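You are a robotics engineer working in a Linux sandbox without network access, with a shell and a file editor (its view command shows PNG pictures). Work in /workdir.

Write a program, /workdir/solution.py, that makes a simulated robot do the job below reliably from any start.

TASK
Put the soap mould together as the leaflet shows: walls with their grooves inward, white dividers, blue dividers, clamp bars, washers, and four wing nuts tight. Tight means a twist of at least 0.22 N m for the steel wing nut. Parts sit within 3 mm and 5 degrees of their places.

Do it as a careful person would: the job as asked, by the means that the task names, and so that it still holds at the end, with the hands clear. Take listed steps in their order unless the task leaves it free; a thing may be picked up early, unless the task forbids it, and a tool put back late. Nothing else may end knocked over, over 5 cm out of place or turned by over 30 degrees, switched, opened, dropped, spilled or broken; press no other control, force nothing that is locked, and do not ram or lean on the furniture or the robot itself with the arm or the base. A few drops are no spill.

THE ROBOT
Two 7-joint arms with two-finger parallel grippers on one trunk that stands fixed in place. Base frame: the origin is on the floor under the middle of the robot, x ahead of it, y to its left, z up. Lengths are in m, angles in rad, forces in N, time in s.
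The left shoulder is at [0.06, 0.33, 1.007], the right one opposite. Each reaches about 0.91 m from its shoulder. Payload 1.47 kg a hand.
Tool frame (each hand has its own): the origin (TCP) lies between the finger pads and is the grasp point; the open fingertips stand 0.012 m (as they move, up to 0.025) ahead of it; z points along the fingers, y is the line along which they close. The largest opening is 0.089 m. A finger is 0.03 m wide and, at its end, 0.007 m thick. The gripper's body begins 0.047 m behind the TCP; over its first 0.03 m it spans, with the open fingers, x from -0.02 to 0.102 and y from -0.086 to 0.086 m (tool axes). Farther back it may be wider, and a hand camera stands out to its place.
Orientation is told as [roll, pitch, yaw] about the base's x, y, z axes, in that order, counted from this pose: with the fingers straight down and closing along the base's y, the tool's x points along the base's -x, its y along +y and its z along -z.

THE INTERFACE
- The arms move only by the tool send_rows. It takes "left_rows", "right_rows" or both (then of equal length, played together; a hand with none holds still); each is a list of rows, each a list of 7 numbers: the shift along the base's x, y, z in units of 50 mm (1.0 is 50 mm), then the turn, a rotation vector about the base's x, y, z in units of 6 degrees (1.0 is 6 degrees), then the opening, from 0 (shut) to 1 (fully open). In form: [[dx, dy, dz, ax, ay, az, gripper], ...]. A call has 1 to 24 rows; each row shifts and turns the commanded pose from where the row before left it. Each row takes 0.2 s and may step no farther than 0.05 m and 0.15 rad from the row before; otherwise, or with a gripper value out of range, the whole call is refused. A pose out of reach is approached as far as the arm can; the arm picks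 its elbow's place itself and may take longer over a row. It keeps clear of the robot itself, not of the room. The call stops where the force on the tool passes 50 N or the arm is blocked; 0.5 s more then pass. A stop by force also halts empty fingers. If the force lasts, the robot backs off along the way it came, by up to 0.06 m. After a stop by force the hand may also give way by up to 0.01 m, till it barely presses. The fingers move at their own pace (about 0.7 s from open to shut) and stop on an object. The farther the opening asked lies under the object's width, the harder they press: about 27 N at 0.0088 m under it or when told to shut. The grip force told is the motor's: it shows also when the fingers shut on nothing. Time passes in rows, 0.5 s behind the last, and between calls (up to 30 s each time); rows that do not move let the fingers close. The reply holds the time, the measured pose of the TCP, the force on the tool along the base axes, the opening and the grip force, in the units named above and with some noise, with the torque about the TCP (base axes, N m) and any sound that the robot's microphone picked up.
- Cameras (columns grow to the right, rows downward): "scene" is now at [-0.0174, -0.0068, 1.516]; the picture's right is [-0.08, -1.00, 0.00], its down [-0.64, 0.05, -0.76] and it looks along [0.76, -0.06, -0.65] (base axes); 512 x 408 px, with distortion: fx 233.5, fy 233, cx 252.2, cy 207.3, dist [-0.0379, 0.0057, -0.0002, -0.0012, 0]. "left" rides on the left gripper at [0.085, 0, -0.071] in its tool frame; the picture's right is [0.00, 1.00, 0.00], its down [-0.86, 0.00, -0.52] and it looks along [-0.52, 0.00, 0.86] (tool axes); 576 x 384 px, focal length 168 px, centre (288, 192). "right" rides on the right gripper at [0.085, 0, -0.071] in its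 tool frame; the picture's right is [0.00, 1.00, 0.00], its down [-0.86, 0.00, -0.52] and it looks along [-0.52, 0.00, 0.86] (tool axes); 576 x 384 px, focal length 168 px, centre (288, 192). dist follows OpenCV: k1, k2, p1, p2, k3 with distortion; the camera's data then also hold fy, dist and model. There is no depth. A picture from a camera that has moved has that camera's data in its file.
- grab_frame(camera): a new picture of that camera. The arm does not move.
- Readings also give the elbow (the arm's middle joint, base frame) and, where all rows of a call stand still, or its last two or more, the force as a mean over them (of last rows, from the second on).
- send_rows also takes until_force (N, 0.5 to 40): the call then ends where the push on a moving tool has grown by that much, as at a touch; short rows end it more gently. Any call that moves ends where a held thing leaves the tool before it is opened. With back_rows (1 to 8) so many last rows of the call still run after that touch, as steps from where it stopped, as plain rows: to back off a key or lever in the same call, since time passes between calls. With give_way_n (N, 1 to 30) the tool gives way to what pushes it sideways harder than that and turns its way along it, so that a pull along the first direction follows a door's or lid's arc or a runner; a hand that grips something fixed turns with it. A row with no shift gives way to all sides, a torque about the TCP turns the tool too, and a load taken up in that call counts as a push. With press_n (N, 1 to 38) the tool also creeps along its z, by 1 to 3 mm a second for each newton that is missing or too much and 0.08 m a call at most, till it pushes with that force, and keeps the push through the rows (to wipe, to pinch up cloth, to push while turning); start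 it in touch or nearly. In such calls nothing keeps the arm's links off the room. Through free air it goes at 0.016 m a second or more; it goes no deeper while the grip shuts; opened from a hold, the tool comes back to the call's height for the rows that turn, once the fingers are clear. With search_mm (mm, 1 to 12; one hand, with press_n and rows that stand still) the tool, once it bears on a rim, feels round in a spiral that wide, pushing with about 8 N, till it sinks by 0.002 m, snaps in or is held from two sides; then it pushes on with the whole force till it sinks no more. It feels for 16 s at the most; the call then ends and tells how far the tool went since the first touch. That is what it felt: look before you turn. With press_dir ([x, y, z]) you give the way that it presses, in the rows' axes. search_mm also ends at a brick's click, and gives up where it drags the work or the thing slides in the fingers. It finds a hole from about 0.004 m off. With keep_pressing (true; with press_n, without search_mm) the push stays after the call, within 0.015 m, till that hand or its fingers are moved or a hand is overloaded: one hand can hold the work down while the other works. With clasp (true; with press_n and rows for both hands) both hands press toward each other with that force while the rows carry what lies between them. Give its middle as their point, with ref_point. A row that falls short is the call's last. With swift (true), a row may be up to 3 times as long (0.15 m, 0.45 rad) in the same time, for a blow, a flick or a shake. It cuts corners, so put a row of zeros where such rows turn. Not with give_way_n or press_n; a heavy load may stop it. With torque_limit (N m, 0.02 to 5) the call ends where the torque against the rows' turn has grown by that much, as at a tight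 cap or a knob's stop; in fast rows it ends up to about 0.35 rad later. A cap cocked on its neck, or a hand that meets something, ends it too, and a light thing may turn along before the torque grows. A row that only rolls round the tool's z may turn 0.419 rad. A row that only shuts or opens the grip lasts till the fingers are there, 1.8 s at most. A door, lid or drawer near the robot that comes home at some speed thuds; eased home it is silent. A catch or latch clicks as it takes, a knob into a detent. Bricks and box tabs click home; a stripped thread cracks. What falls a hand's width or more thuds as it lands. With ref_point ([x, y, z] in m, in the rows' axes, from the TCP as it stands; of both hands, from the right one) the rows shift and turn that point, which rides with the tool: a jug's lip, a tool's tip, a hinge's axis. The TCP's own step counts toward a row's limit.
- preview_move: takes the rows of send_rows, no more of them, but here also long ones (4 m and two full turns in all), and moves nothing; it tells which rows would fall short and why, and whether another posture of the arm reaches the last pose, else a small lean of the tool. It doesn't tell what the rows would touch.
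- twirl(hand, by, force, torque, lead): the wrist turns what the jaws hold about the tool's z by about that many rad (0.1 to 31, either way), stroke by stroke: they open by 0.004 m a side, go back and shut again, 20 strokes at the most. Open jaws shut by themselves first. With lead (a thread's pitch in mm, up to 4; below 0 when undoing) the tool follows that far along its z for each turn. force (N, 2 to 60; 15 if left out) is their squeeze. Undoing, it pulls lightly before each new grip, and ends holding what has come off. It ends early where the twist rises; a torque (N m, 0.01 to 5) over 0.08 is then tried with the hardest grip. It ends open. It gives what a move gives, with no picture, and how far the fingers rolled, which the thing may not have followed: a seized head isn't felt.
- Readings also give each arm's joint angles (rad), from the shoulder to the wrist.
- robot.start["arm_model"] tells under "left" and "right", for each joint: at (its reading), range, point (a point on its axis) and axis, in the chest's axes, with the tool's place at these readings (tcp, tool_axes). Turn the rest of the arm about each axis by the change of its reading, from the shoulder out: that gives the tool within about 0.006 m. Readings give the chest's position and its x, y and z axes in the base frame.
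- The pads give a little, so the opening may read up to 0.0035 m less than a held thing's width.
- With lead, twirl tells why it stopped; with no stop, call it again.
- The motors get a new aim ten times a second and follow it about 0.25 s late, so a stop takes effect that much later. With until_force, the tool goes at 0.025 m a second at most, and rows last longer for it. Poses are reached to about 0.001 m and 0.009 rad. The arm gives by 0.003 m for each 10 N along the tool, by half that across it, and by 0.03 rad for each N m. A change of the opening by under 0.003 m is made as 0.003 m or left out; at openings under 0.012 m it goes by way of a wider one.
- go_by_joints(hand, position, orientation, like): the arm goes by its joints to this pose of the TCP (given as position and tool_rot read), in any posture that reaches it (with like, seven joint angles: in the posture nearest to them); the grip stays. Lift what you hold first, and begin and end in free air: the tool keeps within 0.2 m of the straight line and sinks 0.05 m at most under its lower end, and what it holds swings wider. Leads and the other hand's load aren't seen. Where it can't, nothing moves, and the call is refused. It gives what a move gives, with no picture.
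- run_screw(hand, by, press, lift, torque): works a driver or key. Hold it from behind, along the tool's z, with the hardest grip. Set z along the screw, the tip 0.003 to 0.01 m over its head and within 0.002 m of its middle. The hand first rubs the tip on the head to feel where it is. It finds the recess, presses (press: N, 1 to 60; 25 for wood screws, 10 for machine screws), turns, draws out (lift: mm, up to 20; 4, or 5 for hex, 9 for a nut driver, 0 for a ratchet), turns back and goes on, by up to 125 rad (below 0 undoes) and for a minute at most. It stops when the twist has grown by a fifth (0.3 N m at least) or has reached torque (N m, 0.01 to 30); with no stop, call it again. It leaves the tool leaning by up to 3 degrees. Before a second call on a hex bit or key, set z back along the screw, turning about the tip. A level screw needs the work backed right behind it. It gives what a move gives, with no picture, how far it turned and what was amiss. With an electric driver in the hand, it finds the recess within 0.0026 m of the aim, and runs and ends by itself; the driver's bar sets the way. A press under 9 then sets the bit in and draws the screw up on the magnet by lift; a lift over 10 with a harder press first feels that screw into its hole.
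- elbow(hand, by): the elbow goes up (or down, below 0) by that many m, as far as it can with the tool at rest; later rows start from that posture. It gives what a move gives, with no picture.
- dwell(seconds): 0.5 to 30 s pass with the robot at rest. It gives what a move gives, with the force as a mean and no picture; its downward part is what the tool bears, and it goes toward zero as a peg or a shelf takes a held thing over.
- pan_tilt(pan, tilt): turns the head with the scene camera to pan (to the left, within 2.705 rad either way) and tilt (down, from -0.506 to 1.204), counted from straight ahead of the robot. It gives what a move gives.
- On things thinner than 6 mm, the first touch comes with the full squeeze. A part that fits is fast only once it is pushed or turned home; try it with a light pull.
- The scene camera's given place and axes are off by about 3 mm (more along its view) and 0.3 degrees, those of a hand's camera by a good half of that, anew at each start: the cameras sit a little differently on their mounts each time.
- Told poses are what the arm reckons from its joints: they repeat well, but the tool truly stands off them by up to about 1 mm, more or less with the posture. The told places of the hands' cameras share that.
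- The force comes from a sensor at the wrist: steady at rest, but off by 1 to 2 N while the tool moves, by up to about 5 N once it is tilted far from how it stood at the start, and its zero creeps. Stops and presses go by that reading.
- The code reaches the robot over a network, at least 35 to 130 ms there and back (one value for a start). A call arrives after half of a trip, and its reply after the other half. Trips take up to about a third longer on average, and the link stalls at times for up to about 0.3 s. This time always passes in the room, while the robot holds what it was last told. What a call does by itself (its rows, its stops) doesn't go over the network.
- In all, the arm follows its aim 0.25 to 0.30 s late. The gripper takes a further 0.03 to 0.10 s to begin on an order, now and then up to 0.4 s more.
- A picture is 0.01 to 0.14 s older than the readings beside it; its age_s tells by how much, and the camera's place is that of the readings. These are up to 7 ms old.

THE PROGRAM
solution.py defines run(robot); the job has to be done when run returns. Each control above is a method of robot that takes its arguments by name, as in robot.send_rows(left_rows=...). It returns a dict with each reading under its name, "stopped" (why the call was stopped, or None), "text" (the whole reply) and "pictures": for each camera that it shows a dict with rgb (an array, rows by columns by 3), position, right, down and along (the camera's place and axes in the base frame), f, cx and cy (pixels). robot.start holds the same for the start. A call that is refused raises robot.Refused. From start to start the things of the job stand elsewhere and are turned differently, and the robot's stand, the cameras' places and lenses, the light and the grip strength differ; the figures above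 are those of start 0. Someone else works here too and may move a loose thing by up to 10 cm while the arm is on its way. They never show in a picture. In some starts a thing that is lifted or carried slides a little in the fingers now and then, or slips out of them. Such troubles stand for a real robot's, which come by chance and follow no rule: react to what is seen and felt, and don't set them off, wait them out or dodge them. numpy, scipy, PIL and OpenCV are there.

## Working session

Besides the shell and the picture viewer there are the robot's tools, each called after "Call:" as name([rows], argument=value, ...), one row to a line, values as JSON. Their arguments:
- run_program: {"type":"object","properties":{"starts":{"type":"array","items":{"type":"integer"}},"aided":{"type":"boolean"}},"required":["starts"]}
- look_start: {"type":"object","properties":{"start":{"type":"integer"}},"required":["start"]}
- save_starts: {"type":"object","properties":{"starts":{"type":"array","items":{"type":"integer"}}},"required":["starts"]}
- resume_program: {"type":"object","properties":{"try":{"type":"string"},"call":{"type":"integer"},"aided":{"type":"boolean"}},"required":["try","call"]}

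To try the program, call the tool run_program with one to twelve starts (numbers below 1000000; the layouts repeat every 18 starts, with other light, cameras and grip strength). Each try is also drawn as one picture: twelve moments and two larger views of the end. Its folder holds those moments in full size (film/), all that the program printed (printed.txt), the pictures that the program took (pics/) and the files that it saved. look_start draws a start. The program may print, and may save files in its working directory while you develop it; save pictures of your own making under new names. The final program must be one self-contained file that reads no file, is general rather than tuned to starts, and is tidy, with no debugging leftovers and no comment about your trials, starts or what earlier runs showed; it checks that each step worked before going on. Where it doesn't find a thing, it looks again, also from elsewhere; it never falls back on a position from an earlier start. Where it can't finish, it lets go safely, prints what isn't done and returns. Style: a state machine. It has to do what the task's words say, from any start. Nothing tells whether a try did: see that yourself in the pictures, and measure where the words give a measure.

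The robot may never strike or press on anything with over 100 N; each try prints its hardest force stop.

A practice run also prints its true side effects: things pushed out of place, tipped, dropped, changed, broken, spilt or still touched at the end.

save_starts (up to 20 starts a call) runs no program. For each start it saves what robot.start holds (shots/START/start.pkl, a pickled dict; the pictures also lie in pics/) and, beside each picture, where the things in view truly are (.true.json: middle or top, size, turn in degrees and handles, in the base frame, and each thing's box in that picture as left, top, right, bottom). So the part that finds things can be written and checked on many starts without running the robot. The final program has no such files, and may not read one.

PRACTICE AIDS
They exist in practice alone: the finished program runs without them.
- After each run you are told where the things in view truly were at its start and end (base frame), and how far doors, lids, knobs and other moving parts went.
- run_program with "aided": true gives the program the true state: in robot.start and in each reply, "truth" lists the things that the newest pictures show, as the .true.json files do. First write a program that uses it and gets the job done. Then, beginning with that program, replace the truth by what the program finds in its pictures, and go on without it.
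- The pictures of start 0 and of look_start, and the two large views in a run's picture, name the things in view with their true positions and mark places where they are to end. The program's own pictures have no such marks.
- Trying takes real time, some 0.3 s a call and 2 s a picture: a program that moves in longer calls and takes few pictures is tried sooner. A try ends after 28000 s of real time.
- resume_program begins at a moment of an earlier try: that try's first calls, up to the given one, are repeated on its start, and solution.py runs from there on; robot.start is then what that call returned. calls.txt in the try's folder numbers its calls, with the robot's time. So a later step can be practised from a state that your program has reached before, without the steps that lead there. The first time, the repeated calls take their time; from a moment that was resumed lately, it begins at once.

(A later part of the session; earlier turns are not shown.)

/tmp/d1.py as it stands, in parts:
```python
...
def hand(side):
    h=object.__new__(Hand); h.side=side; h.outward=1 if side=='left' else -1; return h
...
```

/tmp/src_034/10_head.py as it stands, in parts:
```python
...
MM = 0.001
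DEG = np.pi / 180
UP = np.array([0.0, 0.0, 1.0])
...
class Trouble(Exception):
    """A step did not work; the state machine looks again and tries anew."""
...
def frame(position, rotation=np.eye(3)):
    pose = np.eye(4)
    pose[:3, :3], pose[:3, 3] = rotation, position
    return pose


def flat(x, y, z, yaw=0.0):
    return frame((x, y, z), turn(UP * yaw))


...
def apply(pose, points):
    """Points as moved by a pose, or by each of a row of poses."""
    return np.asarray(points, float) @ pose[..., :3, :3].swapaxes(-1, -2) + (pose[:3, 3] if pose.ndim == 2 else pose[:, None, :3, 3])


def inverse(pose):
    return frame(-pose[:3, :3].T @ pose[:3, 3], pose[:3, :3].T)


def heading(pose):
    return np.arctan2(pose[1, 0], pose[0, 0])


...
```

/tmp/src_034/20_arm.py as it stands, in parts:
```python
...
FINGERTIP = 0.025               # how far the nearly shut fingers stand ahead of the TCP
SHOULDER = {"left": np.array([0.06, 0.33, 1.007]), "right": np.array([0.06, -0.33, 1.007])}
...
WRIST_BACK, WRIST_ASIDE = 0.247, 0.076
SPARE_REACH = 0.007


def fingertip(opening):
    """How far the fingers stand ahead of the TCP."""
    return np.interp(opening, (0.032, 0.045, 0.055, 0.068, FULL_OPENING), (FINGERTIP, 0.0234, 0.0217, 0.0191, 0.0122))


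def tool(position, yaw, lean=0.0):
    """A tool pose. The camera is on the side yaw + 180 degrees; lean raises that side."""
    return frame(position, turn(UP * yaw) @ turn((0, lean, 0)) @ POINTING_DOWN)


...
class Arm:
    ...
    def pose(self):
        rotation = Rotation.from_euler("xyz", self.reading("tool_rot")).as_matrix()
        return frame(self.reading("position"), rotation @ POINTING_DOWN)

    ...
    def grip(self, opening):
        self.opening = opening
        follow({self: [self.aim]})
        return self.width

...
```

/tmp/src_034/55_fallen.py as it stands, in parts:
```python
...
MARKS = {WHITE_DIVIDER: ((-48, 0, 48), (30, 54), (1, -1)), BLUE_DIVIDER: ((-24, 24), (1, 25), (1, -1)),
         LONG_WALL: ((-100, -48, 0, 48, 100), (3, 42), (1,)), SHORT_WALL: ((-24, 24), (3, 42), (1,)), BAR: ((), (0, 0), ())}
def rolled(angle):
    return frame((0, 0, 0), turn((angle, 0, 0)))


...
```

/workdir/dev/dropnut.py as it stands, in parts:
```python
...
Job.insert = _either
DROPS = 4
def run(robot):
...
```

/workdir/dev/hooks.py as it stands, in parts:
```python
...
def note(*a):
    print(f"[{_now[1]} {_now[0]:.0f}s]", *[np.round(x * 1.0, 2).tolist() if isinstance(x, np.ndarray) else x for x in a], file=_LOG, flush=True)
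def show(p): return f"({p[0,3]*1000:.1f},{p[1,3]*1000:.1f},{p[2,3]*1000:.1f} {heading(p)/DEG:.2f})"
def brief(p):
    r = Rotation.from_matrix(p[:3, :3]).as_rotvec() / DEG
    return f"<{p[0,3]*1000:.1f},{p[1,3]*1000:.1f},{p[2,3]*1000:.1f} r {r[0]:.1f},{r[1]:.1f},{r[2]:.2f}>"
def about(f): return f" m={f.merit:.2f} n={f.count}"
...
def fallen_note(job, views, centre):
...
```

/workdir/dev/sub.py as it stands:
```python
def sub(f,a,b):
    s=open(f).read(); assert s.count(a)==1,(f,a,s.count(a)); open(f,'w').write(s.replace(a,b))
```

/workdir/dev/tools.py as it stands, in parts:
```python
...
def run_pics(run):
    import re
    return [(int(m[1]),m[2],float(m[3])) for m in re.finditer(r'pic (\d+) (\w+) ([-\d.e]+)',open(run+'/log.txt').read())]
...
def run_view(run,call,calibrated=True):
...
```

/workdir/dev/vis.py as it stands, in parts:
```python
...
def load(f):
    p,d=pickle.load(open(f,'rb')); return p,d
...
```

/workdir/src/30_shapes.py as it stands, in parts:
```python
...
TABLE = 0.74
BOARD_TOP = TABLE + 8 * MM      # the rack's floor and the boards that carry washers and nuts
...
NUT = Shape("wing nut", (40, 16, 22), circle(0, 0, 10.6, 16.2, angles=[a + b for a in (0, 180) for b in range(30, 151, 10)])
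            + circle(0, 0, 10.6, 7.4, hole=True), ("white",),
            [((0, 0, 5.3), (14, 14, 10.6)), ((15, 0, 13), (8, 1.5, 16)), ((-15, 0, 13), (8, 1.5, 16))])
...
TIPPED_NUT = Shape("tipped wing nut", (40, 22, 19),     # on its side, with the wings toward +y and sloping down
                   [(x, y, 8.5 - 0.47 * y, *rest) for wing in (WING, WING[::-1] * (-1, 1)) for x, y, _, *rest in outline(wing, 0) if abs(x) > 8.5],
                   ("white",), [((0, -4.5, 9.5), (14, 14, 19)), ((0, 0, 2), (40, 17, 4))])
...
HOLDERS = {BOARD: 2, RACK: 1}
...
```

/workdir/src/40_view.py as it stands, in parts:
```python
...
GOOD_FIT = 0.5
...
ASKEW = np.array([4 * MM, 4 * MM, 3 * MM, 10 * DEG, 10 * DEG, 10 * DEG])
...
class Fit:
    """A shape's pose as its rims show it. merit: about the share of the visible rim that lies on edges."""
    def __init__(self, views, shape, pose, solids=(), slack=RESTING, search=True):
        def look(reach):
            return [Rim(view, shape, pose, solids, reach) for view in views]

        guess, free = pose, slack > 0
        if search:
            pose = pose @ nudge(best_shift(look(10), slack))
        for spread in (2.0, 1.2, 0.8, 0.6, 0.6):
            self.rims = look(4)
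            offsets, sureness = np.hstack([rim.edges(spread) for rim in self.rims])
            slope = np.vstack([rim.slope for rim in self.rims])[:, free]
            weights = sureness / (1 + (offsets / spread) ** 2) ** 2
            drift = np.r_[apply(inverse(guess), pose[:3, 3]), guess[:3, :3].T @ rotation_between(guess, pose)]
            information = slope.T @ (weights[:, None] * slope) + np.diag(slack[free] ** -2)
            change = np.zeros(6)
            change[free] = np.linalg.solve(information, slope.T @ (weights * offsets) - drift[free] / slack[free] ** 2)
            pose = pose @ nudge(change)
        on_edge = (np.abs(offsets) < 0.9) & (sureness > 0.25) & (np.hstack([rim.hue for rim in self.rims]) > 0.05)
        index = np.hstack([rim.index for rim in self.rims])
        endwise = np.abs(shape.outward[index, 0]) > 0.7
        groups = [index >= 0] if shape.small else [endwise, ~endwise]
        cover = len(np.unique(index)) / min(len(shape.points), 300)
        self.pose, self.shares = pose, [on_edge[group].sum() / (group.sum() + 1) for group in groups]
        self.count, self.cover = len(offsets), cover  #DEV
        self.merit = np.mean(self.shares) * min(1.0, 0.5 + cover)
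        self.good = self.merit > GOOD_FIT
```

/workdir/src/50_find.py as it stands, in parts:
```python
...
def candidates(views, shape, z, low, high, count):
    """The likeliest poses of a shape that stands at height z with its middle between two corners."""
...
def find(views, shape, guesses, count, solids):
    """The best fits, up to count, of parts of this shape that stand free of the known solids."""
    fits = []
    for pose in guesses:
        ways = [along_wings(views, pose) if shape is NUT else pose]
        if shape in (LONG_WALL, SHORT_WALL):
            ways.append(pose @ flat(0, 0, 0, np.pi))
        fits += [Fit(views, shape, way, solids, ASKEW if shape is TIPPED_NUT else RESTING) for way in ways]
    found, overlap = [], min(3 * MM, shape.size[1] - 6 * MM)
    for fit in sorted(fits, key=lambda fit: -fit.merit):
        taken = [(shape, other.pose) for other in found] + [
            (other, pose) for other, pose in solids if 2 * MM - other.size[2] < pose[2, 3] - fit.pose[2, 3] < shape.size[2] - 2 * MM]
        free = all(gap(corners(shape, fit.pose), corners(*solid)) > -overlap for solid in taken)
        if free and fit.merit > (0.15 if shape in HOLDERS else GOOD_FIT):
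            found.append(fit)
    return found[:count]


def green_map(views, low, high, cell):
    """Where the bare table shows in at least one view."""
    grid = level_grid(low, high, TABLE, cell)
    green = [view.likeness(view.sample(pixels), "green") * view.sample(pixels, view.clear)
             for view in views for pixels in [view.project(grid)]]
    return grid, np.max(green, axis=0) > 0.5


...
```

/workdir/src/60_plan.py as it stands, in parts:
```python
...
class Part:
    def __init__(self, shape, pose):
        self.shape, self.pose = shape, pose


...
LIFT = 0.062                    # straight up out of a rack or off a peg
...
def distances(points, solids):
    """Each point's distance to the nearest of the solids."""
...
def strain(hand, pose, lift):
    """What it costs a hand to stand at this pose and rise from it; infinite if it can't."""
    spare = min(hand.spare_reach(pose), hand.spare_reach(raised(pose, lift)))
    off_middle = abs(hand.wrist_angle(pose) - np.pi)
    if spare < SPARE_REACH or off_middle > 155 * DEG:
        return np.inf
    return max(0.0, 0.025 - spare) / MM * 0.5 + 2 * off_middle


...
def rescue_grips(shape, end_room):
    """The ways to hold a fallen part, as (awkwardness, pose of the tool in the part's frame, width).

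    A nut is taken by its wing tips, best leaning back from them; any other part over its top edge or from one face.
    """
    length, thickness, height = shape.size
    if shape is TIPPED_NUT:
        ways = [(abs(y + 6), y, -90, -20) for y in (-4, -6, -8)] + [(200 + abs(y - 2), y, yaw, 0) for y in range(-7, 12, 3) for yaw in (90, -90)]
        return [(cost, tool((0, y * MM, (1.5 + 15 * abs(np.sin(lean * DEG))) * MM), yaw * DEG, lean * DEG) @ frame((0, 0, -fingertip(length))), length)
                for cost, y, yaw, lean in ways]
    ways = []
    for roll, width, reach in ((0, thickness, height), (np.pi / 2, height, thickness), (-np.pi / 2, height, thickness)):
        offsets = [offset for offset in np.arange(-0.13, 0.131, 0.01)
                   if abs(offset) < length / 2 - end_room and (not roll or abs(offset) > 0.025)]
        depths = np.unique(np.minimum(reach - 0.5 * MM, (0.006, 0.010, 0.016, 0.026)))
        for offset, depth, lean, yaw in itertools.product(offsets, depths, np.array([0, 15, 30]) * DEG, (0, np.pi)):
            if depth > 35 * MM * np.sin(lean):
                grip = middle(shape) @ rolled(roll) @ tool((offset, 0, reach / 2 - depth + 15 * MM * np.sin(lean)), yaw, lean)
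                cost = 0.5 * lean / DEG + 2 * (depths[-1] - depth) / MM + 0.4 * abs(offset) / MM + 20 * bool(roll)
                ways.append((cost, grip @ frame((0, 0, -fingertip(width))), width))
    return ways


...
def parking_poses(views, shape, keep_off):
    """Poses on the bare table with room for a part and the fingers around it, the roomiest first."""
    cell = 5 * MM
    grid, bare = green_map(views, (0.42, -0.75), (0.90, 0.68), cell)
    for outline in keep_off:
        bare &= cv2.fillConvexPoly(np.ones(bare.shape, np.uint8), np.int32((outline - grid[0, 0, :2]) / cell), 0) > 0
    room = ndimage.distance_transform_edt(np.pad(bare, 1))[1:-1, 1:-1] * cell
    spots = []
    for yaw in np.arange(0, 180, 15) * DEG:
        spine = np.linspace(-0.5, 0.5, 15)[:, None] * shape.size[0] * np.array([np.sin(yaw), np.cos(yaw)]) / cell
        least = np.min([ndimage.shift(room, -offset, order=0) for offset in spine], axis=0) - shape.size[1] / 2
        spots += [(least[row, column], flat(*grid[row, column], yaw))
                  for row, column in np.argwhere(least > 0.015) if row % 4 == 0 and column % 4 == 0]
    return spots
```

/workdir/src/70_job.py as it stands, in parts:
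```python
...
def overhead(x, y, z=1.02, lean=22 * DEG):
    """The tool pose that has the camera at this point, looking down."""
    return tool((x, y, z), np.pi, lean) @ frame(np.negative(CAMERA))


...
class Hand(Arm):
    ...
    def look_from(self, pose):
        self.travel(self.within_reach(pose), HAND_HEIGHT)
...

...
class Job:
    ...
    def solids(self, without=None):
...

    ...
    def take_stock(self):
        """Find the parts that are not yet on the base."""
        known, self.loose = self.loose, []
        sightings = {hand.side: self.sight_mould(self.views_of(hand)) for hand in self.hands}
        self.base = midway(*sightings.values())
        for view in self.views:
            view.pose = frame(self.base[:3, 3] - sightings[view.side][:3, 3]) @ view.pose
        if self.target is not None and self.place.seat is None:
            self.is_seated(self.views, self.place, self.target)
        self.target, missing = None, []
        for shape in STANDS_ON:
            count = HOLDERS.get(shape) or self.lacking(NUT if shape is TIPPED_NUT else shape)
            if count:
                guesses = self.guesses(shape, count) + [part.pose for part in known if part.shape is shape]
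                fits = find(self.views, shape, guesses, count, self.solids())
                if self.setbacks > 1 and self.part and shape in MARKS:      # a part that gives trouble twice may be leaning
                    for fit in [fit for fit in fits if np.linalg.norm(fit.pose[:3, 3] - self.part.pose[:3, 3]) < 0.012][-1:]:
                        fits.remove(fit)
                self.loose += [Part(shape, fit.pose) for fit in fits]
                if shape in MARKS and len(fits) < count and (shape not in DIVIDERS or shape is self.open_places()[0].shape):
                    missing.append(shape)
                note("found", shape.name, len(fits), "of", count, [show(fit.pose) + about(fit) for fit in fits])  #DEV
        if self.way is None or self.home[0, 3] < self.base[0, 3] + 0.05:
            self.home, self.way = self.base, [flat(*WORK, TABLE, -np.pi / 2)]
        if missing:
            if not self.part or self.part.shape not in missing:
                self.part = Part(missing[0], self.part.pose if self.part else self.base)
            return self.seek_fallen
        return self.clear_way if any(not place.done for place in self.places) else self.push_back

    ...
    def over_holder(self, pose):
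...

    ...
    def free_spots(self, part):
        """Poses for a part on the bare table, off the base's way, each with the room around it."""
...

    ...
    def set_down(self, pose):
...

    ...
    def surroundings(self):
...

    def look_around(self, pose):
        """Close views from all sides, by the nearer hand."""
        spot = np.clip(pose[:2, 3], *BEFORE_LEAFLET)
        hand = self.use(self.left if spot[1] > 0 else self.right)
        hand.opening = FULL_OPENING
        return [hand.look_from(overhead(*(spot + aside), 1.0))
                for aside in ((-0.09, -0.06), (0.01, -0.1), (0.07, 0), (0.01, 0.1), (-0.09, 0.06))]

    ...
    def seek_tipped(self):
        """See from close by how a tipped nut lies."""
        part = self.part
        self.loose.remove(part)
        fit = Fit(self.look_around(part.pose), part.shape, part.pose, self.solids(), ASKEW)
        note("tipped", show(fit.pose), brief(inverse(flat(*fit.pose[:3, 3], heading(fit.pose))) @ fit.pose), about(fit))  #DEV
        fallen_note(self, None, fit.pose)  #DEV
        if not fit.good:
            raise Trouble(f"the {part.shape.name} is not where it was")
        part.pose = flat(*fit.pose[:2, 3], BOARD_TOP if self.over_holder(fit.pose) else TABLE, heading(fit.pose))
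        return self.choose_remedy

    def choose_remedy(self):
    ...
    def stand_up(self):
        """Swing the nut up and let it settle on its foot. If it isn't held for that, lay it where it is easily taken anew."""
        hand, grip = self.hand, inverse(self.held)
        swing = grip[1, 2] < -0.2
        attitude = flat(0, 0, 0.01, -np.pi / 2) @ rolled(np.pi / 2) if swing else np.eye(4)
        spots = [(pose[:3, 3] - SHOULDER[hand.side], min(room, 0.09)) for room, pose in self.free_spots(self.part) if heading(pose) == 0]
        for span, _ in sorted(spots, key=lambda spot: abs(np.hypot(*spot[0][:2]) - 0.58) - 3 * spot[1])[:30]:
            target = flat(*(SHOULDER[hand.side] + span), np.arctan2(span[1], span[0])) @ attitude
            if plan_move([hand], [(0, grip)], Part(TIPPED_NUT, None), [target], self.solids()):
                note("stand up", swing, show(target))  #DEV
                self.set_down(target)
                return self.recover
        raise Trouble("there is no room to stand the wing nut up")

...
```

```bash
cd /workdir && for r in 035_start66 035_start68; do echo == $r; W=260 ./lg $r 2000 | grep -E "tipped|stand up|rescue|TROUBLE|DROP|set down|reached|found wing" | cut -c1-260 | head -70; done
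```

```text
== 035_start66
[57 138s]   set down None <0.9,1.1,-0.0 r 0.1,-0.2,0.07> [0.3, -0.2, 6.6]
[71 167s]   set down None <-0.1,0.6,-0.1 r 0.0,-0.2,0.13> [0.4, -0.1, 5.7]
[99 223s] DROP (545.9,-284.9,849.9 79.68)
[100 224s] TROUBLE dropped on purpose
[135 302s] DROP (543.5,-234.4,849.9 -20.23)
[136 303s] TROUBLE dropped on purpose
[171 381s] DROP (530.8,-261.3,850.1 20.70)
[172 382s] TROUBLE dropped on purpose
[211 455s] tipped (546.9,-299.0,749.3 118.51) <0.0,0.0,0.0 r 12.0,-10.9,1.14>  m=0.90 n=181
[211 455s] rescue (546.9,-299.0,748.0 118.51) [0.0, 0.0, 1.0] grip <0.0,5.0,25.5 r 127.3,-127.3,-0.00> 206 0.04 0.06
[214 467s]   reached <0.2,0.2,4.3 r -0.2,0.0,-0.06>
[217 473s] stand up False (520.0,-690.0,740.0 -38.05)
[220 483s]   set down touch@13 <0.5,-0.2,0.5 r -0.0,0.2,0.07> [0.4, -0.3, 0.8]
[252 557s] TROUBLE the wing nut is not where it was
[285 629s] TROUBLE the right arm stopped on its way: stopped in row 3 (right hand): the force on the tool passed its limit at 62 N (the readings are from after the stop); the commanded pose is now the measured one
[315 700s] TROUBLE the wing nut is not where it was
[346 770s] TROUBLE the right arm stopped on its way: stopped in row 3 (right hand): the force on the tool passed its limit at 50 N (the readings are from after the stop); the commanded pose is now the measured one
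[376 839s] TROUBLE the wing nut is not where it was
[408 910s] TROUBLE the wing nut is not where it was
[436 976s] TROUBLE the wing nut is not where it was
[474 1058s] DROP (551.2,-308.8,850.0 65.54)
[475 1059s] TROUBLE dropped on purpose
[510 1127s] tipped (581.0,-305.8,746.8 -93.91) <0.0,0.0,0.0 r 1.4,-1.6,0.02>  m=0.95 n=176
[510 1127s] rescue (581.0,-305.8,748.0 -93.91) [0.0, 0.0, 1.0] grip <0.0,-1.0,25.5 r 127.3,127.3,0.00> 208 0.04 0.06
[513 1140s]   reached <0.2,0.0,4.6 r 0.2,0.1,-0.20>
[516 1145s] stand up False (720.0,-570.0,740.0 -19.98)
[518 1152s]   set down None <0.8,0.5,-0.1 r 0.1,-0.1,-0.00> [-0.5, 0.2, 4.5]
[553 1229s] TROUBLE the right arm stopped on its way: stopped in row 3 (right hand): the force on the tool passed its limit at 58 N (the readings are from after the stop); the commanded pose is now the measured one
== 035_start68
[55 124s] TROUBLE the clamp bar is not where it was
[93 210s]   set down touch@13 <1.6,1.1,0.1 r -0.1,-0.1,-0.22> [-0.3, -0.2, 0.2]
[131 296s]   set down touch@13 <-0.0,0.6,-0.1 r -0.2,-0.1,0.13> [0.3, -0.2, -0.3]
[186 412s] DROP (479.0,-273.6,850.1 -6.80)
[187 413s] TROUBLE dropped on purpose
[224 483s] tipped (476.0,-304.2,747.5 149.63) <0.0,0.0,0.0 r 4.2,3.4,-0.12>  m=0.88 n=180
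[224 483s] rescue (476.0,-304.2,748.0 149.63) [0.0, 0.0, 1.0] grip <-0.0,0.2,29.2 r 116.4,116.4,-20.53> 34 0.04 0.06
[227 497s]   reached <0.1,0.2,6.0 r 0.0,-0.2,0.04>
[230 503s] stand up True (700.0,-510.0,750.0 -105.71)
[232 511s]   set down touch@8 <0.9,25.9,0.1 r -0.4,-0.2,-0.02> [0.1, -0.8, 3.6]
[273 598s] DROP (497.7,-328.6,850.1 29.02)
[274 600s] TROUBLE dropped on purpose
[309 674s] DROP (534.5,-284.0,850.1 -19.99)
[310 676s] TROUBLE dropped on purpose
[347 757s] DROP (469.9,-305.4,849.9 -56.98)
[348 758s] TROUBLE dropped on purpose
[385 830s] tipped (458.2,-394.9,741.3 143.90) <0.0,0.0,0.0 r 15.7,8.2,-1.14>  m=0.77 n=181
[385 830s] rescue (458.2,-394.9,740.0 143.90) [0.0, 0.0, 1.0] grip <-0.0,2.2,29.2 r 116.4,116.4,-20.53> 34 0.04 0.06
[388 844s]   reached <-1.8,-0.0,6.3 r 0.1,0.2,-0.02>
[390 847s] TROUBLE the fingers did not get the tipped wing nut
```

```bash
cd /workdir && grep -n -E "^\[(54[0-9]|55[0-4]|28[0-6]) " runs/035_start66/log.txt | cut -c1-330; python - <<'E'
import json,glob
import numpy as np
lo={}
for f in sorted(glob.glob('shots/*/pics/*.true.json')):
    for th in json.load(open(f))['things']:
        lo.setdefault(th['name'],[]).append(th['centre'])
for k,v in lo.items():
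    v=np.array(v); print(k,len(v),v.min(0),v.max(0))
E
ls runs/035_start66; sed -n 1,3p runs/035_start66/calls.txt; grep -E "^ *(284|285|345|346|552|553)\b" runs/035_start66/calls.txt | cut -c1-300
```

```text
278:[280 591s] pic 280 right 0.0887
279:[282 594s] pic 282 right 0.0887
280:[282 594s] survey (529.2,-15.5,740.0 -89.91) m=0.99 n=718
281:[282 594s] STATE adjust_cameras
282:[282 594s] STATE take_stock
283:[282 594s] mould (527.9,-17.3,740.0 -90.03) moved <1.8,-1.3,0.0 r 0.0,0.0,-0.13>  m=0.97 n=696
284:[282 594s] mould (529.2,-15.5,740.0 -89.90) moved <-1.8,1.3,0.0 r 0.0,0.0,0.13>  m=0.99 n=719
285:[282 594s] found long wall 2 of 2 ['(665.9,163.0,740.0 175.86) m=0.95 n=1062', '(645.5,223.8,740.0 179.28) m=0.95 n=960']
286:[282 594s] found clamp bar 2 of 2 ['(580.9,-510.7,740.0 90.02) m=0.96 n=418', '(501.0,-512.0,740.0 90.17) m=0.94 n=380']
287:[282 594s] found short wall 2 of 2 ['(780.3,276.7,740.0 169.90) m=0.97 n=348', '(780.2,349.5,740.0 -157.86) m=0.96 n=274']
288:[282 594s] found white divider 2 of 2 ['(765.6,-307.0,748.0 164.64) m=0.92 n=371', '(775.8,-268.2,748.0 164.64) m=0.84 n=420']
289:[282 594s] found blue divider 3 of 3 ['(744.5,-384.2,748.0 164.75) m=0.98 n=196', '(734.1,-422.7,748.0 164.68) m=0.97 n=169', '(755.1,-345.7,748.0 164.69) m=0.95 n=204']
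290:[282 594s] found board 2 of 2 ['(572.0,307.6,740.0 90.10) m=0.87 n=492', '(553.9,-277.0,740.0 86.07) m=0.79 n=607']
291:[282 594s] found rack 1 of 1 ['(755.1,-345.2,740.0 164.78) m=0.76 n=217']
292:[282 594s] found washer 4 of 4 ['(543.3,277.0,748.0 -0.00) m=0.99 n=211', '(600.9,337.4,748.0 0.00) m=0.97 n=268', '(601.3,277.4,748.0 0.00) m=0.97 n=218', '(543.0,337.1,748.0 0.00) m=0.96 n=288']
293:[282 594s] found wing nut 2 of 4 ['(552.9,-237.9,748.0 160.00) m=0.93 n=301', '(527.9,-244.9,748.0 -34.00) m=0.84 n=299']
294:[282 594s] found tipped wing nut 1 of 2 ['(515.7,-695.5,740.2 -60.01) m=0.55 n=93']
295:[282 594s] STATE clear_way
296:[282 594s] STATE choose
297:[282 594s] STATE seek_tipped
298:[284 628s] pic 284 right 0.0887
299:[285 629s]   stop: stopped in row 3 (right hand): the force on the tool passed its limit at 62 N (the readings are from after the stop); the commanded pose is now the measured one
300:[285 629s] TROUBLE the right arm stopped on its way: stopped in row 3 (right hand): the force on the tool passed its limit at 62 N (the readings are from after the stop); the commanded pose is now the measured one
301:[285 629s] STATE recover
592:[541 1179s] pic 541 left 0.0887
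593:[543 1181s] pic 543 left 0.0887
594:[546 1187s] untwist right [0.773, -0.379, -0.988, 2.229, -0.347, 1.15, -0.038] [-0.312, -0.192, -0.01, 2.241, 0.0, 1.094, -0.319] <0.1,-0.1,0.8 r 0.2,-0.0,0.15>
595:[548 1190s] pic 548 right 0.0887
596:[550 1193s] pic 550 right 0.0887
597:[550 1193s] survey (528.0,-17.3,740.0 -90.04) m=0.96 n=659
598:[550 1193s] STATE adjust_cameras
599:[550 1193s] STATE take_stock
600:[550 1193s] mould (528.0,-17.3,740.0 -90.04) moved <0.0,0.0,0.0 r 0.0,0.0,0.00>  m=0.96 n=663
601:[550 1193s] mould (529.2,-15.6,740.0 -89.95) moved <-1.7,1.2,0.0 r 0.0,0.0,0.09>  m=0.94 n=707
602:[550 1193s] found long wall 2 of 2 ['(645.7,223.9,740.0 179.19) m=0.93 n=977', '(666.0,163.1,740.0 175.73) m=0.92 n=1111']
603:[550 1193s] found clamp bar 2 of 2 ['(581.1,-510.8,740.0 90.16) m=0.97 n=422', '(501.2,-511.9,740.0 90.15) m=0.94 n=402']
604:[550 1193s] found short wall 2 of 2 ['(780.1,349.2,740.0 -157.83) m=0.96 n=297', '(780.1,276.6,740.0 169.75) m=0.94 n=353']
605:[550 1193s] found white divider 2 of 2 ['(765.4,-306.9,748.0 164.67) m=0.92 n=358', '(776.0,-268.2,748.0 164.63) m=0.86 n=398']
606:[550 1193s] found blue divider 3 of 3 ['(755.4,-345.6,748.0 164.77) m=0.98 n=199', '(744.6,-384.2,748.0 164.57) m=0.97 n=163', '(734.2,-422.7,748.0 164.67) m=0.97 n=149']
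607:[550 1193s] found board 2 of 2 ['(571.8,307.5,740.0 90.25) m=0.89 n=488', '(554.1,-277.0,740.0 86.10) m=0.81 n=591']
608:[550 1193s] found rack 1 of 1 ['(755.1,-345.1,740.0 164.73) m=0.77 n=215']
609:[550 1193s] found washer 4 of 4 ['(601.3,277.4,748.0 -0.00) m=0.99 n=210', '(543.0,337.1,748.0 -0.00) m=0.97 n=276', '(601.0,337.5,748.0 -0.00) m=0.96 n=281', '(543.4,277.1,748.0 -0.00) m=0.96 n=183']
610:[550 1193s] found wing nut 3 of 4 ['(553.8,-237.4,748.0 -12.00) m=0.96 n=276', '(528.1,-244.8,748.0 -34.00) m=0.86 n=282', '(718.5,-577.1,740.0 122.00) m=0.56 n=154']
611:[550 1193s] found tipped wing nut 1 of 1 ['(511.6,-694.0,740.5 -72.99) m=0.59 n=82']
612:[550 1193s] STATE clear_way
613:[550 1193s] STATE choose
614:[550 1193s] STATE seek_tipped
615:[552 1227s] pic 552 right 0.0887
616:[553 1229s]   stop: stopped in row 3 (right hand): the force on the tool passed its limit at 58 N (the readings are from after the stop); the commanded pose is now the measured one
617:[553 1229s] TROUBLE the right arm stopped on its way: stopped in row 3 (right hand): the force on the tool passed its limit at 58 N (the readings are from after the stop); the commanded pose is now the measured one
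618:[553 1229s] STATE recover
mould base 234 [ 0.722 -0.069  0.789] [ 0.774 -0.021  0.789]
long mould wall 468 [0.61  0.139 0.762] [0.76  0.226 0.762]
short mould wall 468 [0.665 0.257 0.762] [0.867 0.367 0.762]
clamp bar 468 [ 0.48  -0.146  0.747] [0.619 0.023 0.747]
long white divider 468 [ 0.729 -0.349  0.775] [ 0.789 -0.237  0.775]
short blue divider 702 [ 0.697 -0.464  0.775] [ 0.814 -0.317  0.775]
thick washer 936 [0.474 0.204 0.752] [0.647 0.399 0.752]
calls.txt
fallen.pkl
film
film.png
log.txt
pics
printed.txt
solution.py
states.pkl
trace.txt
truth.pkl
1 1.8 s send_rows
2 7.2 s send_rows
3 12.7 s send_rows
284 628.2 s grab_frame
285 629.4 s send_rows
345 768.5 s grab_frame
346 769.5 s send_rows
552 1227.5 s grab_frame
553 1228.8 s send_rows
```

```bash
cd /workdir && cp -r src /tmp/src_035 && python - <<'E'
exec(open('dev/sub.py').read())
# 1: keep off the room's wall
sub('src/20_arm.py','''SPARE_REACH = 0.007
''','''SPARE_REACH = 0.007
RIGHTMOST = -0.68               # the hand keeps to the left of this, clear of the wall beside the table
''')
sub('src/60_plan.py','''    if spare < SPARE_REACH or off_middle > 155 * DEG:
''','''    if spare < SPARE_REACH or off_middle > 155 * DEG or pose[1, 3] - WRIST_BACK * max(0.0, pose[1, 2]) < RIGHTMOST:
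''')
sub('src/60_plan.py','green_map(views, (0.42, -0.75), (0.90, 0.68), cell)','green_map(views, (0.42, -0.73), (0.90, 0.68), cell)')
sub('src/70_job.py','''        return [hand.look_from(overhead(*(spot + aside), 1.0))
''','''        return [hand.look_from(overhead(*np.maximum(spot + aside, (0, RIGHTMOST)), 1.0))
''')
# 2: doubtful nuts
sub('src/50_find.py','''fit.merit > (0.15 if shape in HOLDERS else GOOD_FIT):''','''fit.merit > (0.15 if shape in HOLDERS else 0.4 if shape is TIPPED_NUT else GOOD_FIT):''')
sub('src/70_job.py','''                if self.setbacks > 1 and self.part and shape in MARKS:      # a part that gives trouble twice may be leaning
''','''                if self.setbacks > 1 and self.part and shape in (*MARKS, NUT):      # what gives trouble twice may not be upright
''')
sub('src/70_job.py','''        """See from close by how a tipped nut lies."""
        part = self.part
        self.loose.remove(part)
        fit = Fit(self.look_around(part.pose), part.shape, part.pose, self.solids(), ASKEW)
        note("tipped", show(fit.pose), brief(inverse(flat(*fit.pose[:3, 3], heading(fit.pose))) @ fit.pose), about(fit))  #DEV
        fallen_note(self, None, fit.pose)  #DEV
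        if not fit.good:
            raise Trouble(f"the {part.shape.name} is not where it was")
        part.pose = flat(*fit.pose[:2, 3], BOARD_TOP if self.over_holder(fit.pose) else TABLE, heading(fit.pose))
        return self.choose_remedy
''','''        """See from close by how a nut lies that seems to have tipped over."""
        part, spot = self.part, self.part.pose[:2, 3]
        self.loose.remove(part)
        views, z = self.look_around(part.pose), BOARD_TOP if self.over_holder(part.pose) else TABLE
        fits = [fit for shape in (NUT, TIPPED_NUT)
                for fit in find(views, shape, candidates(views, shape, z, spot - 0.02, spot + 0.02, 3), 1, self.solids())]
        note("tipped", [(fit.shape.name, show(fit.pose), brief(inverse(flat(*fit.pose[:3, 3], heading(fit.pose))) @ fit.pose), about(fit)) for fit in fits])  #DEV
        fit = max(fits, key=lambda fit: fit.merit, default=None)
        if not fit or not fit.good:
            raise Trouble(f"the {part.shape.name} is not where it was")
        pitch = np.clip(np.arcsin(fit.pose[2, 1]), 0, 12 * DEG)
        part.shape, part.pose = fit.shape, flat(*fit.pose[:2, 3], z, heading(fit.pose)) @ rolled(pitch)
        if part.shape is TIPPED_NUT:
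            return self.choose_remedy
        self.loose.append(part)
        return self.choose
''')
sub('src/40_view.py','''        self.pose, self.shares = pose, [on_edge''','''        self.shape, self.pose = shape, pose
        self.shares = [on_edge''')
# 3: standing a nut up
s=open('src/60_plan.py').read()
a=s.index('        ways = [(abs(y + 6), y, -90, -20)'); b=s.index('    ways = []\n    for roll, width, reach')
s=s[:a]+'''        return [(2 * abs(y) + 100 * (yaw > 0) + 5 * (lean + 12),
                 tool((0, y * MM, 3.6 * MM), yaw * DEG, lean * DEG) @ frame((0, 0, -fingertip(length))), length)
                for y, yaw, lean in itertools.product(range(-6, 13, 3), (-90, 90), (-12, 0, 12))]
'''+s[b:]
open('src/60_plan.py','w').write(s)
s=open('src/70_job.py').read()
a=s.index('        hand, grip = self.hand, inverse(self.held)\n        swing'); b=s.index('        raise Trouble("there is no room to stand')
s=s[:a]+'''        hand, grip, solids = self.hand, inverse(self.held), self.surroundings()
        attitude = tool(0.018 * UP, np.pi, 70 * DEG) @ frame((0, 0, -FINGERTIP)) @ self.held if grip[1, 0] > 0 else np.eye(4)
        spans = [pose[:3, 3] - SHOULDER[hand.side] for room, pose in self.free_spots(self.part)
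                 if room > 0.06 and heading(pose) == 0 and pose[0, 3] > 0.53 and abs(pose[1, 3]) < 0.58]
        for span in sorted(spans, key=lambda span: abs(np.hypot(*span[:2]) - 0.62)):
            target = flat(*(SHOULDER[hand.side] + span), np.arctan2(span[1], span[0])) @ attitude
            forearm = apply(target @ grip, np.linspace(0, -0.3, 16)[:, None] * UP)
            if strain(hand, target @ grip, LIFT) < np.inf and distances(forearm, solids).min() > 0.065:
                note("stand up", grip[1, 0] > 0, show(target))  #DEV
                self.set_down(target)
                return self.recover
'''+s[b:]
open('src/70_job.py','w').write(s)
E
cat > /tmp/n7.py <<'E'
exec(open('/workdir/dev/tools.py').read())
for run,call,x,y in [('035_start66',211,547,-299),('035_start66',510,581,-306),('035_start68',224,476,-304),('035_start68',385,458,-395),('035_start66',211,553,-238),('035_start66',211,528,-245)]:
    run='runs/'+run
    V=[run_view(run,p[0]) for p in [p for p in run_pics(run) if p[0]<=call][-5:]]
    spot=np.array([x,y])*MM+0.004; z=TABLE if call==385 else BOARD_TOP
    fits=[fit for shape in (NUT,TIPPED_NUT) for fit in find(V,shape,candidates(V,shape,z,spot-0.02,spot+0.02,3),1,[])]
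    print(run,call,[(fit.shape.name, show(fit.pose), about(fit), round(np.arcsin(fit.pose[2,1])/DEG)) for fit in fits])
E
OMP_NUM_THREADS=1 python /tmp/n7.py; cat build.py; cat dev/hooks.py
```

```text
runs/035_start66 211 [('wing nut', '(552.9,-293.4,748.0 yaw -26.00 tilt 0.00)', ' m=0.51 n=220', 0), ('tipped wing nut', '(547.2,-299.0,749.3 yaw 118.24 tilt 14.18)', ' m=0.91 n=181', 10)]
runs/035_start66 510 [('tipped wing nut', '(581.0,-305.9,746.9 yaw -93.85 tilt 1.97)', ' m=0.95 n=176', 1)]
runs/035_start68 224 [('wing nut', '(490.8,-277.5,748.0 yaw 122.00 tilt 0.00)', ' m=0.99 n=218', 0), ('tipped wing nut', '(476.0,-304.2,747.6 yaw 149.65 tilt 5.61)', ' m=0.88 n=180', 5)]
runs/035_start68 385 [('tipped wing nut', '(458.5,-394.1,740.8 yaw 145.15 tilt 12.81)', ' m=0.77 n=180', 11)]
runs/035_start66 211 [('wing nut', '(553.8,-237.2,748.0 yaw -22.00 tilt 0.00)', ' m=1.00 n=220', 0), ('tipped wing nut', '(542.7,-239.7,749.8 yaw 12.26 tilt 7.80)', ' m=0.58 n=176', 4)]
runs/035_start66 211 [('wing nut', '(553.8,-237.2,748.0 yaw -22.00 tilt 0.00)', ' m=1.00 n=220', 0), ('tipped wing nut', '(541.2,-239.8,750.4 yaw -161.15 tilt 7.40)', ' m=0.53 n=181', -2)]
"""build.py final | build.py dev [extra.py] [run_folder call [state]]"""
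import sys,glob,pickle,base64,re
src=''.join(open(f).read() for f in sorted(glob.glob('/workdir/src/*.py')))
a=sys.argv[1:]
if a[0]=='final':
    src=''.join(l for l in src.splitlines(True) if '#DEV' not in l)
else:
    a=a[1:]; extra=''
    if a and a[0].endswith('.py'): extra=open(a.pop(0)).read()
    res,call,state,late=None,0,None,False
    if a:
        call=int(a[1]); S=pickle.load(open(a[0]+'/states.pkl','rb')); key=max(k for k in S if k<=call); late=key!=call; res=base64.b64encode(S[key]).decode(); state=a[2] if len(a)>2 else None
    src+=open('/workdir/dev/hooks.py').read()+f'\nRESUME={res!r}\nCALL0={call}\nRESUME_STATE={state!r}\nLATE={late}\n'+extra
open('/workdir/solution.py','w').write(src); compile(src,'solution.py','exec'); print(len(src.splitlines()),'lines')


import pickle, base64, time as _time
_LOG = open("log.txt", "w"); _STATE = {}; _TRUTH = {}
_now = [0.0, 0]
def note(*a):
    print(f"[{_now[1]} {_now[0]:.0f}s]", *[np.round(x * 1.0, 2).tolist() if isinstance(x, np.ndarray) else x for x in a], file=_LOG, flush=True)
def show(p): return f"({p[0,3]*1000:.1f},{p[1,3]*1000:.1f},{p[2,3]*1000:.1f} {heading(p)/DEG:.2f})"
def brief(p):
    r = Rotation.from_matrix(p[:3, :3]).as_rotvec() / DEG
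    return f"<{p[0,3]*1000:.1f},{p[1,3]*1000:.1f},{p[2,3]*1000:.1f} r {r[0]:.1f},{r[1]:.1f},{r[2]:.2f}>"
def about(f): return f" m={f.merit:.2f} n={f.count}"
_TR = open("trace.txt", "w")
def trace(link, control, arguments, reply):
    _now[:] = reply.get("time", _now[0]), link.count
    print(link.count, control, {k: (len(v) if "rows" in k and isinstance(v, list) else v) for k, v in arguments.items()}, "=>", reply["text"].replace("\n", " | "), file=_TR, flush=True)
    if reply.get("truth") and control == "grab_frame":
        _TRUTH[link.count] = reply["truth"], {k: v for k, v in link.readings.items() if k not in ("pictures", "truth", "text")}
        pickle.dump(_TRUTH, open("truth.pkl", "wb"))
    if reply.get("stopped") and "until_force" not in arguments: note("  stop:", reply["stopped"])
    for line in reply["text"].split("\n"):
        if "sound" in line.lower() or "heard" in line.lower(): note("  ", line)
_SHAPES = {s.name: s for s in (BASE, LONG_WALL, SHORT_WALL, WHITE_DIVIDER, BLUE_DIVIDER, BAR, WASHER, NUT, BOARD, RACK_SLOT, LINER, RACK, TIPPED_NUT, PEGS)}
def _pack(job, x):
    if isinstance(x, Shape): return ("@shape", x.name)
    if isinstance(x, Hand): return ("@hand", x.side)
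    if isinstance(x, Place): return ("@place", job.places.index(x))
    if isinstance(x, Part): return ("@loose", job.loose.index(x)) if x in job.loose else ("@part", _pack(job, vars(x)))
    if isinstance(x, Plan): return ("@plan", _pack(job, vars(x)))
    if isinstance(x, dict): return {k: _pack(job, v) for k, v in x.items()}
    if isinstance(x, list): return [_pack(job, v) for v in x]
    if isinstance(x, tuple): return ("@tuple", [_pack(job, v) for v in x])
    return x
def _unpack(job, x):
    if isinstance(x, tuple) and x and isinstance(x[0], str) and x[0][:1] == "@":
        if x[0] == "@shape": return _SHAPES[x[1]]
        if x[0] == "@tuple": return tuple(_unpack(job, x[1]))
        if x[0] == "@hand": return getattr(job, x[1])
        if x[0] == "@place": return job.places[x[1]]
        if x[0] == "@loose": return job.loose[x[1]]
        o = object.__new__(Part if x[0] == "@part" else Plan); vars(o).update(_unpack(job, x[1])); return o
    if isinstance(x, dict): return {k: _unpack(job, v) for k, v in x.items()}
    if isinstance(x, list): return [_unpack(job, v) for v in x]
    return x
def checkpoint(job, state):
    note("STATE", state.__name__)
    if state.__name__ == "turn_nut" and job.place.turned > 0: return
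    s = dict(state=state.__name__, loose=[_pack(job, vars(p)) for p in job.loose],
             places=[_pack(job, {k: v for k, v in vars(p).items() if k not in ("shape", "poses", "entry", "name")}) for p in job.places],
             hands=[{k: v for k, v in vars(h).items() if k != "link"} for h in job.hands],
             rest=_pack(job, {k: v for k, v in vars(job).items() if k not in ("link", "left", "right", "hands", "places", "loose", "views")}))
    _STATE[job.link.count] = pickle.dumps(s)
    pickle.dump(_STATE, open("states.pkl", "wb"))
def restore(job):
    if not RESUME: return None
    s = pickle.loads(base64.b64decode(RESUME))
    job.loose = [Part(**_unpack(job, p)) for p in s["loose"]]
    for p, v in zip(job.places, s["places"]): vars(p).update(_unpack(job, v))
    for h, v in zip(job.hands, s["hands"]): vars(h).update(v)
    vars(job).update(_unpack(job, s["rest"]))
    for h in job.hands:
        if LATE: h.aim, h.opening = h.pose, h.width
    return getattr(job, RESUME_STATE or s["state"])

_FALLEN = {}
def fallen_note(job, views, centre):
    shape = job.part.shape
    T = _TRUTH.get(job.link.count, ([],))[0]
    size = shape.size[0]
    near = min((t for t in T if abs(t["size"][0] - size) < 0.002 and abs(t["size"][1] - shape.size[1]) < 0.002), key=lambda t: np.linalg.norm(np.subtract(t["centre"], centre[:3, 3])), default=None)
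    if near: note("   truth err", (centre[:3, 3] - near["centre"]) * 1000, "yaw", near["yaw"], "tilt", near["tilt"], "mine", round(np.arccos(centre[2, 2]) / DEG))
    _FALLEN[job.link.count] = dict(shape=shape.name, centre=centre, truth=near, solids=[(s.name, p) for s, p in job.surroundings()], side=job.hand.side)
    pickle.dump(_FALLEN, open("fallen.pkl", "wb"))
```

```bash
cd /workdir && for r in runs/031_start7[3-5]; do echo $r; grep -n "pick wing nut" $r/log.txt | head -1 | cut -c1-120; done; sed -i 's/^DROPS = 4/DROPS = 7/' dev/dropnut.py; grep -B3 "pick wing nut" runs/031_start73/log.txt | head -5 | cut -c1-150
```

```text
runs/031_start73
605:[578 1130s] pick wing nut (491.6,-245.7,748.0 98.00) right grip <0.0,0.0,27.0 r 180.0,-0.0,0.00> to (607.9,-121.9,82
runs/031_start74
497:[477 859s] pick wing nut (537.2,-322.5,748.0 138.00) right grip <0.0,0.0,27.0 r 0.0,180.0,0.00> to (607.4,-145.2,828
runs/031_start75
452:[436 784s] pick wing nut (477.0,-320.4,748.0 134.00) right grip <0.0,0.0,27.0 r 0.0,180.0,0.00> to (607.1,-133.8,828
[575 1123s] STATE choose
[575 1123s] STATE pick
[578 1130s] untwist right [0.515, -0.276, -0.777, 2.232, -0.211, 1.121, -0.15] [-0.311, -0.192, -0.01, 2.238, -0.002, 1.098, -0.323] <-0.1,-0.2,0.1 r 
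[578 1130s] pick wing nut (491.6,-245.7,748.0 98.00) right grip <0.0,0.0,27.0 r 180.0,-0.0,0.00> to (607.9,-121.9,828.1 29.77) 3.3 0.029
--
```

```bash
cd /workdir && grep -B3 "pick wing nut" runs/031_start75/log.txt | head -4 | cut -c1-150; python build.py dev dev/dropnut.py runs/031_start75 436 choose
```

```text
[435 781s]   seated near left washer <0.1,-0.3,1.1 r 0.0,0.0,0.00>  m=0.97 n=60
[435 781s] STATE choose
[435 781s] STATE pick
[436 784s] pick wing nut (477.0,-320.4,748.0 134.00) right grip <0.0,0.0,27.0 r 0.0,180.0,0.00> to (607.1,-133.8,828.1 -151.36) 2.0 0.029
2047 lines
```

```bash
cd /workdir && python build.py dev dev/dropnut.py runs/031_start75 435 choose
```

```text
2047 lines
```

Call:
resume_program(try="031_start75", call=435)

```text
start 75: the program ran to its end; ended at 2390 s after 942 calls; force stops 0; side effects: none; picture: runs/036_start75/film.png
truly, at the start (base frame, m): mould base middle [0.742, -0.047, 0.789], turned -90.0 degrees; long mould wall middle [0.727, 0.161, 0.762], turned 176.0 degrees; short mould wall middle [0.731, 0.271, 0.762], turned 179.0 degrees; clamp bar middle [0.49, 0.004, 0.747], turned -94.0 degrees; long mould wall middle [0.655, 0.218, 0.762], turned 176.0 degrees; short mould wall middle [0.867, 0.323, 0.762], turned -169.0 degrees; clamp bar middle [0.568, -0.019, 0.747], turned -88.0 degrees; long white divider middle [0.745, -0.264, 0.775], turned -3.0 degrees; long white divider middle [0.743, -0.304, 0.775], turned -3.0 degrees; short blue divider middle [0.741, -0.344, 0.775], turned -3.0 degrees; short blue divider middle [0.739, -0.384, 0.775], turned -3.0 degrees; short blue divider middle [0.737, -0.424, 0.775], turned -3.0 degrees; thick washer middle [0.528, 0.343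, 0.752], turned -76.0 degrees; thick washer middle [0.584, 0.358, 0.752], turned -76.0 degrees; thick washer middle [0.542, 0.285, 0.752], turned -76.0 degrees; thick washer middle [0.599, 0.299, 0.752], turned -76.0 degrees
truly, at the end (base frame, m): mould base middle [0.531, -0.014, 0.789], turned -91.0 degrees; long mould wall middle [0.45, -0.012, 0.782], turned -91.0 degrees; short mould wall middle [0.529, -0.114, 0.782], turned -1.0 degrees; clamp bar middle [0.533, 0.103, 0.812], turned 179.0 degrees; long mould wall middle [0.612, -0.016, 0.782], turned 89.0 degrees; short mould wall middle [0.534, 0.086, 0.782], turned 179.0 degrees; clamp bar middle [0.527, -0.133, 0.812], turned 179.0 degrees; long white divider middle [0.507, -0.014, 0.787], turned 88.0 degrees; long white divider middle [0.555, -0.015, 0.787], turned 88.0 degrees; short blue divider middle [0.532, -0.014, 0.787], turned -1.0 degrees; short blue divider middle [0.533, 0.034, 0.787], turned -1.0 degrees; short blue divider middle [0.53, -0.062, 0.787], turned -1.0 degrees; thick washer middle [0.607, -0.134, 0.824], turned -100.0 degrees; thick washer middle [0.613, 0.102, 0.824], turned -106.0 degrees; thick washer middle [0.453, 0.105, 0.824], turned -106.0 degrees; thick washer middle [0.448, -0.13, 0.824], turned -136.0 degrees
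upright nuts: 4
Setback: dropped on purpose.
upright nuts: 4
Setback: the fingers met something at the wing nut.
upright nuts: 4
Setback: the fingers did not get the wing nut.
upright nuts: 4
Setback: dropped on purpose.
Setback: the fingers did not get the tipped wing nut.
Setback: the fingers did not get the tipped wing nut.
upright nuts: 4
Setback: the fingers met something at the wing nut.
Setback: the tipped wing nut lies where it can't be taken.
Setback: the tipped wing nut lies where it can't be taken.
Setback: the tipped wing nut lies where it can't be taken.
Setback: the tipped wing nut lies where it can't be taken.
Setback: the tipped wing nut lies where it can't be taken.
Setback: the tipped wing nut lies where it can't be taken.
Setback: the tipped wing nut lies where it can't be taken.
Setback: the tipped wing nut lies where it can't be taken.
Setback: the tipped wing nut lies where it can't be taken.
Setback: the tipped wing nut lies where it can't be taken.
Setback: the tipped wing nut lies where it can't be taken.
Setback: the tipped wing nut lies where it can't be taken.
Setback: the tipped wing nut lies where it can't be taken.
Setback: the tipped wing nut lies where it can't be taken.
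Setback: the tipped wing nut lies where it can't be taken.
Setback: the tipped wing nut lies where it can't be taken.
Not done: far right wing nut, far left wing nut, near right wing nut, near left wing nut.
```

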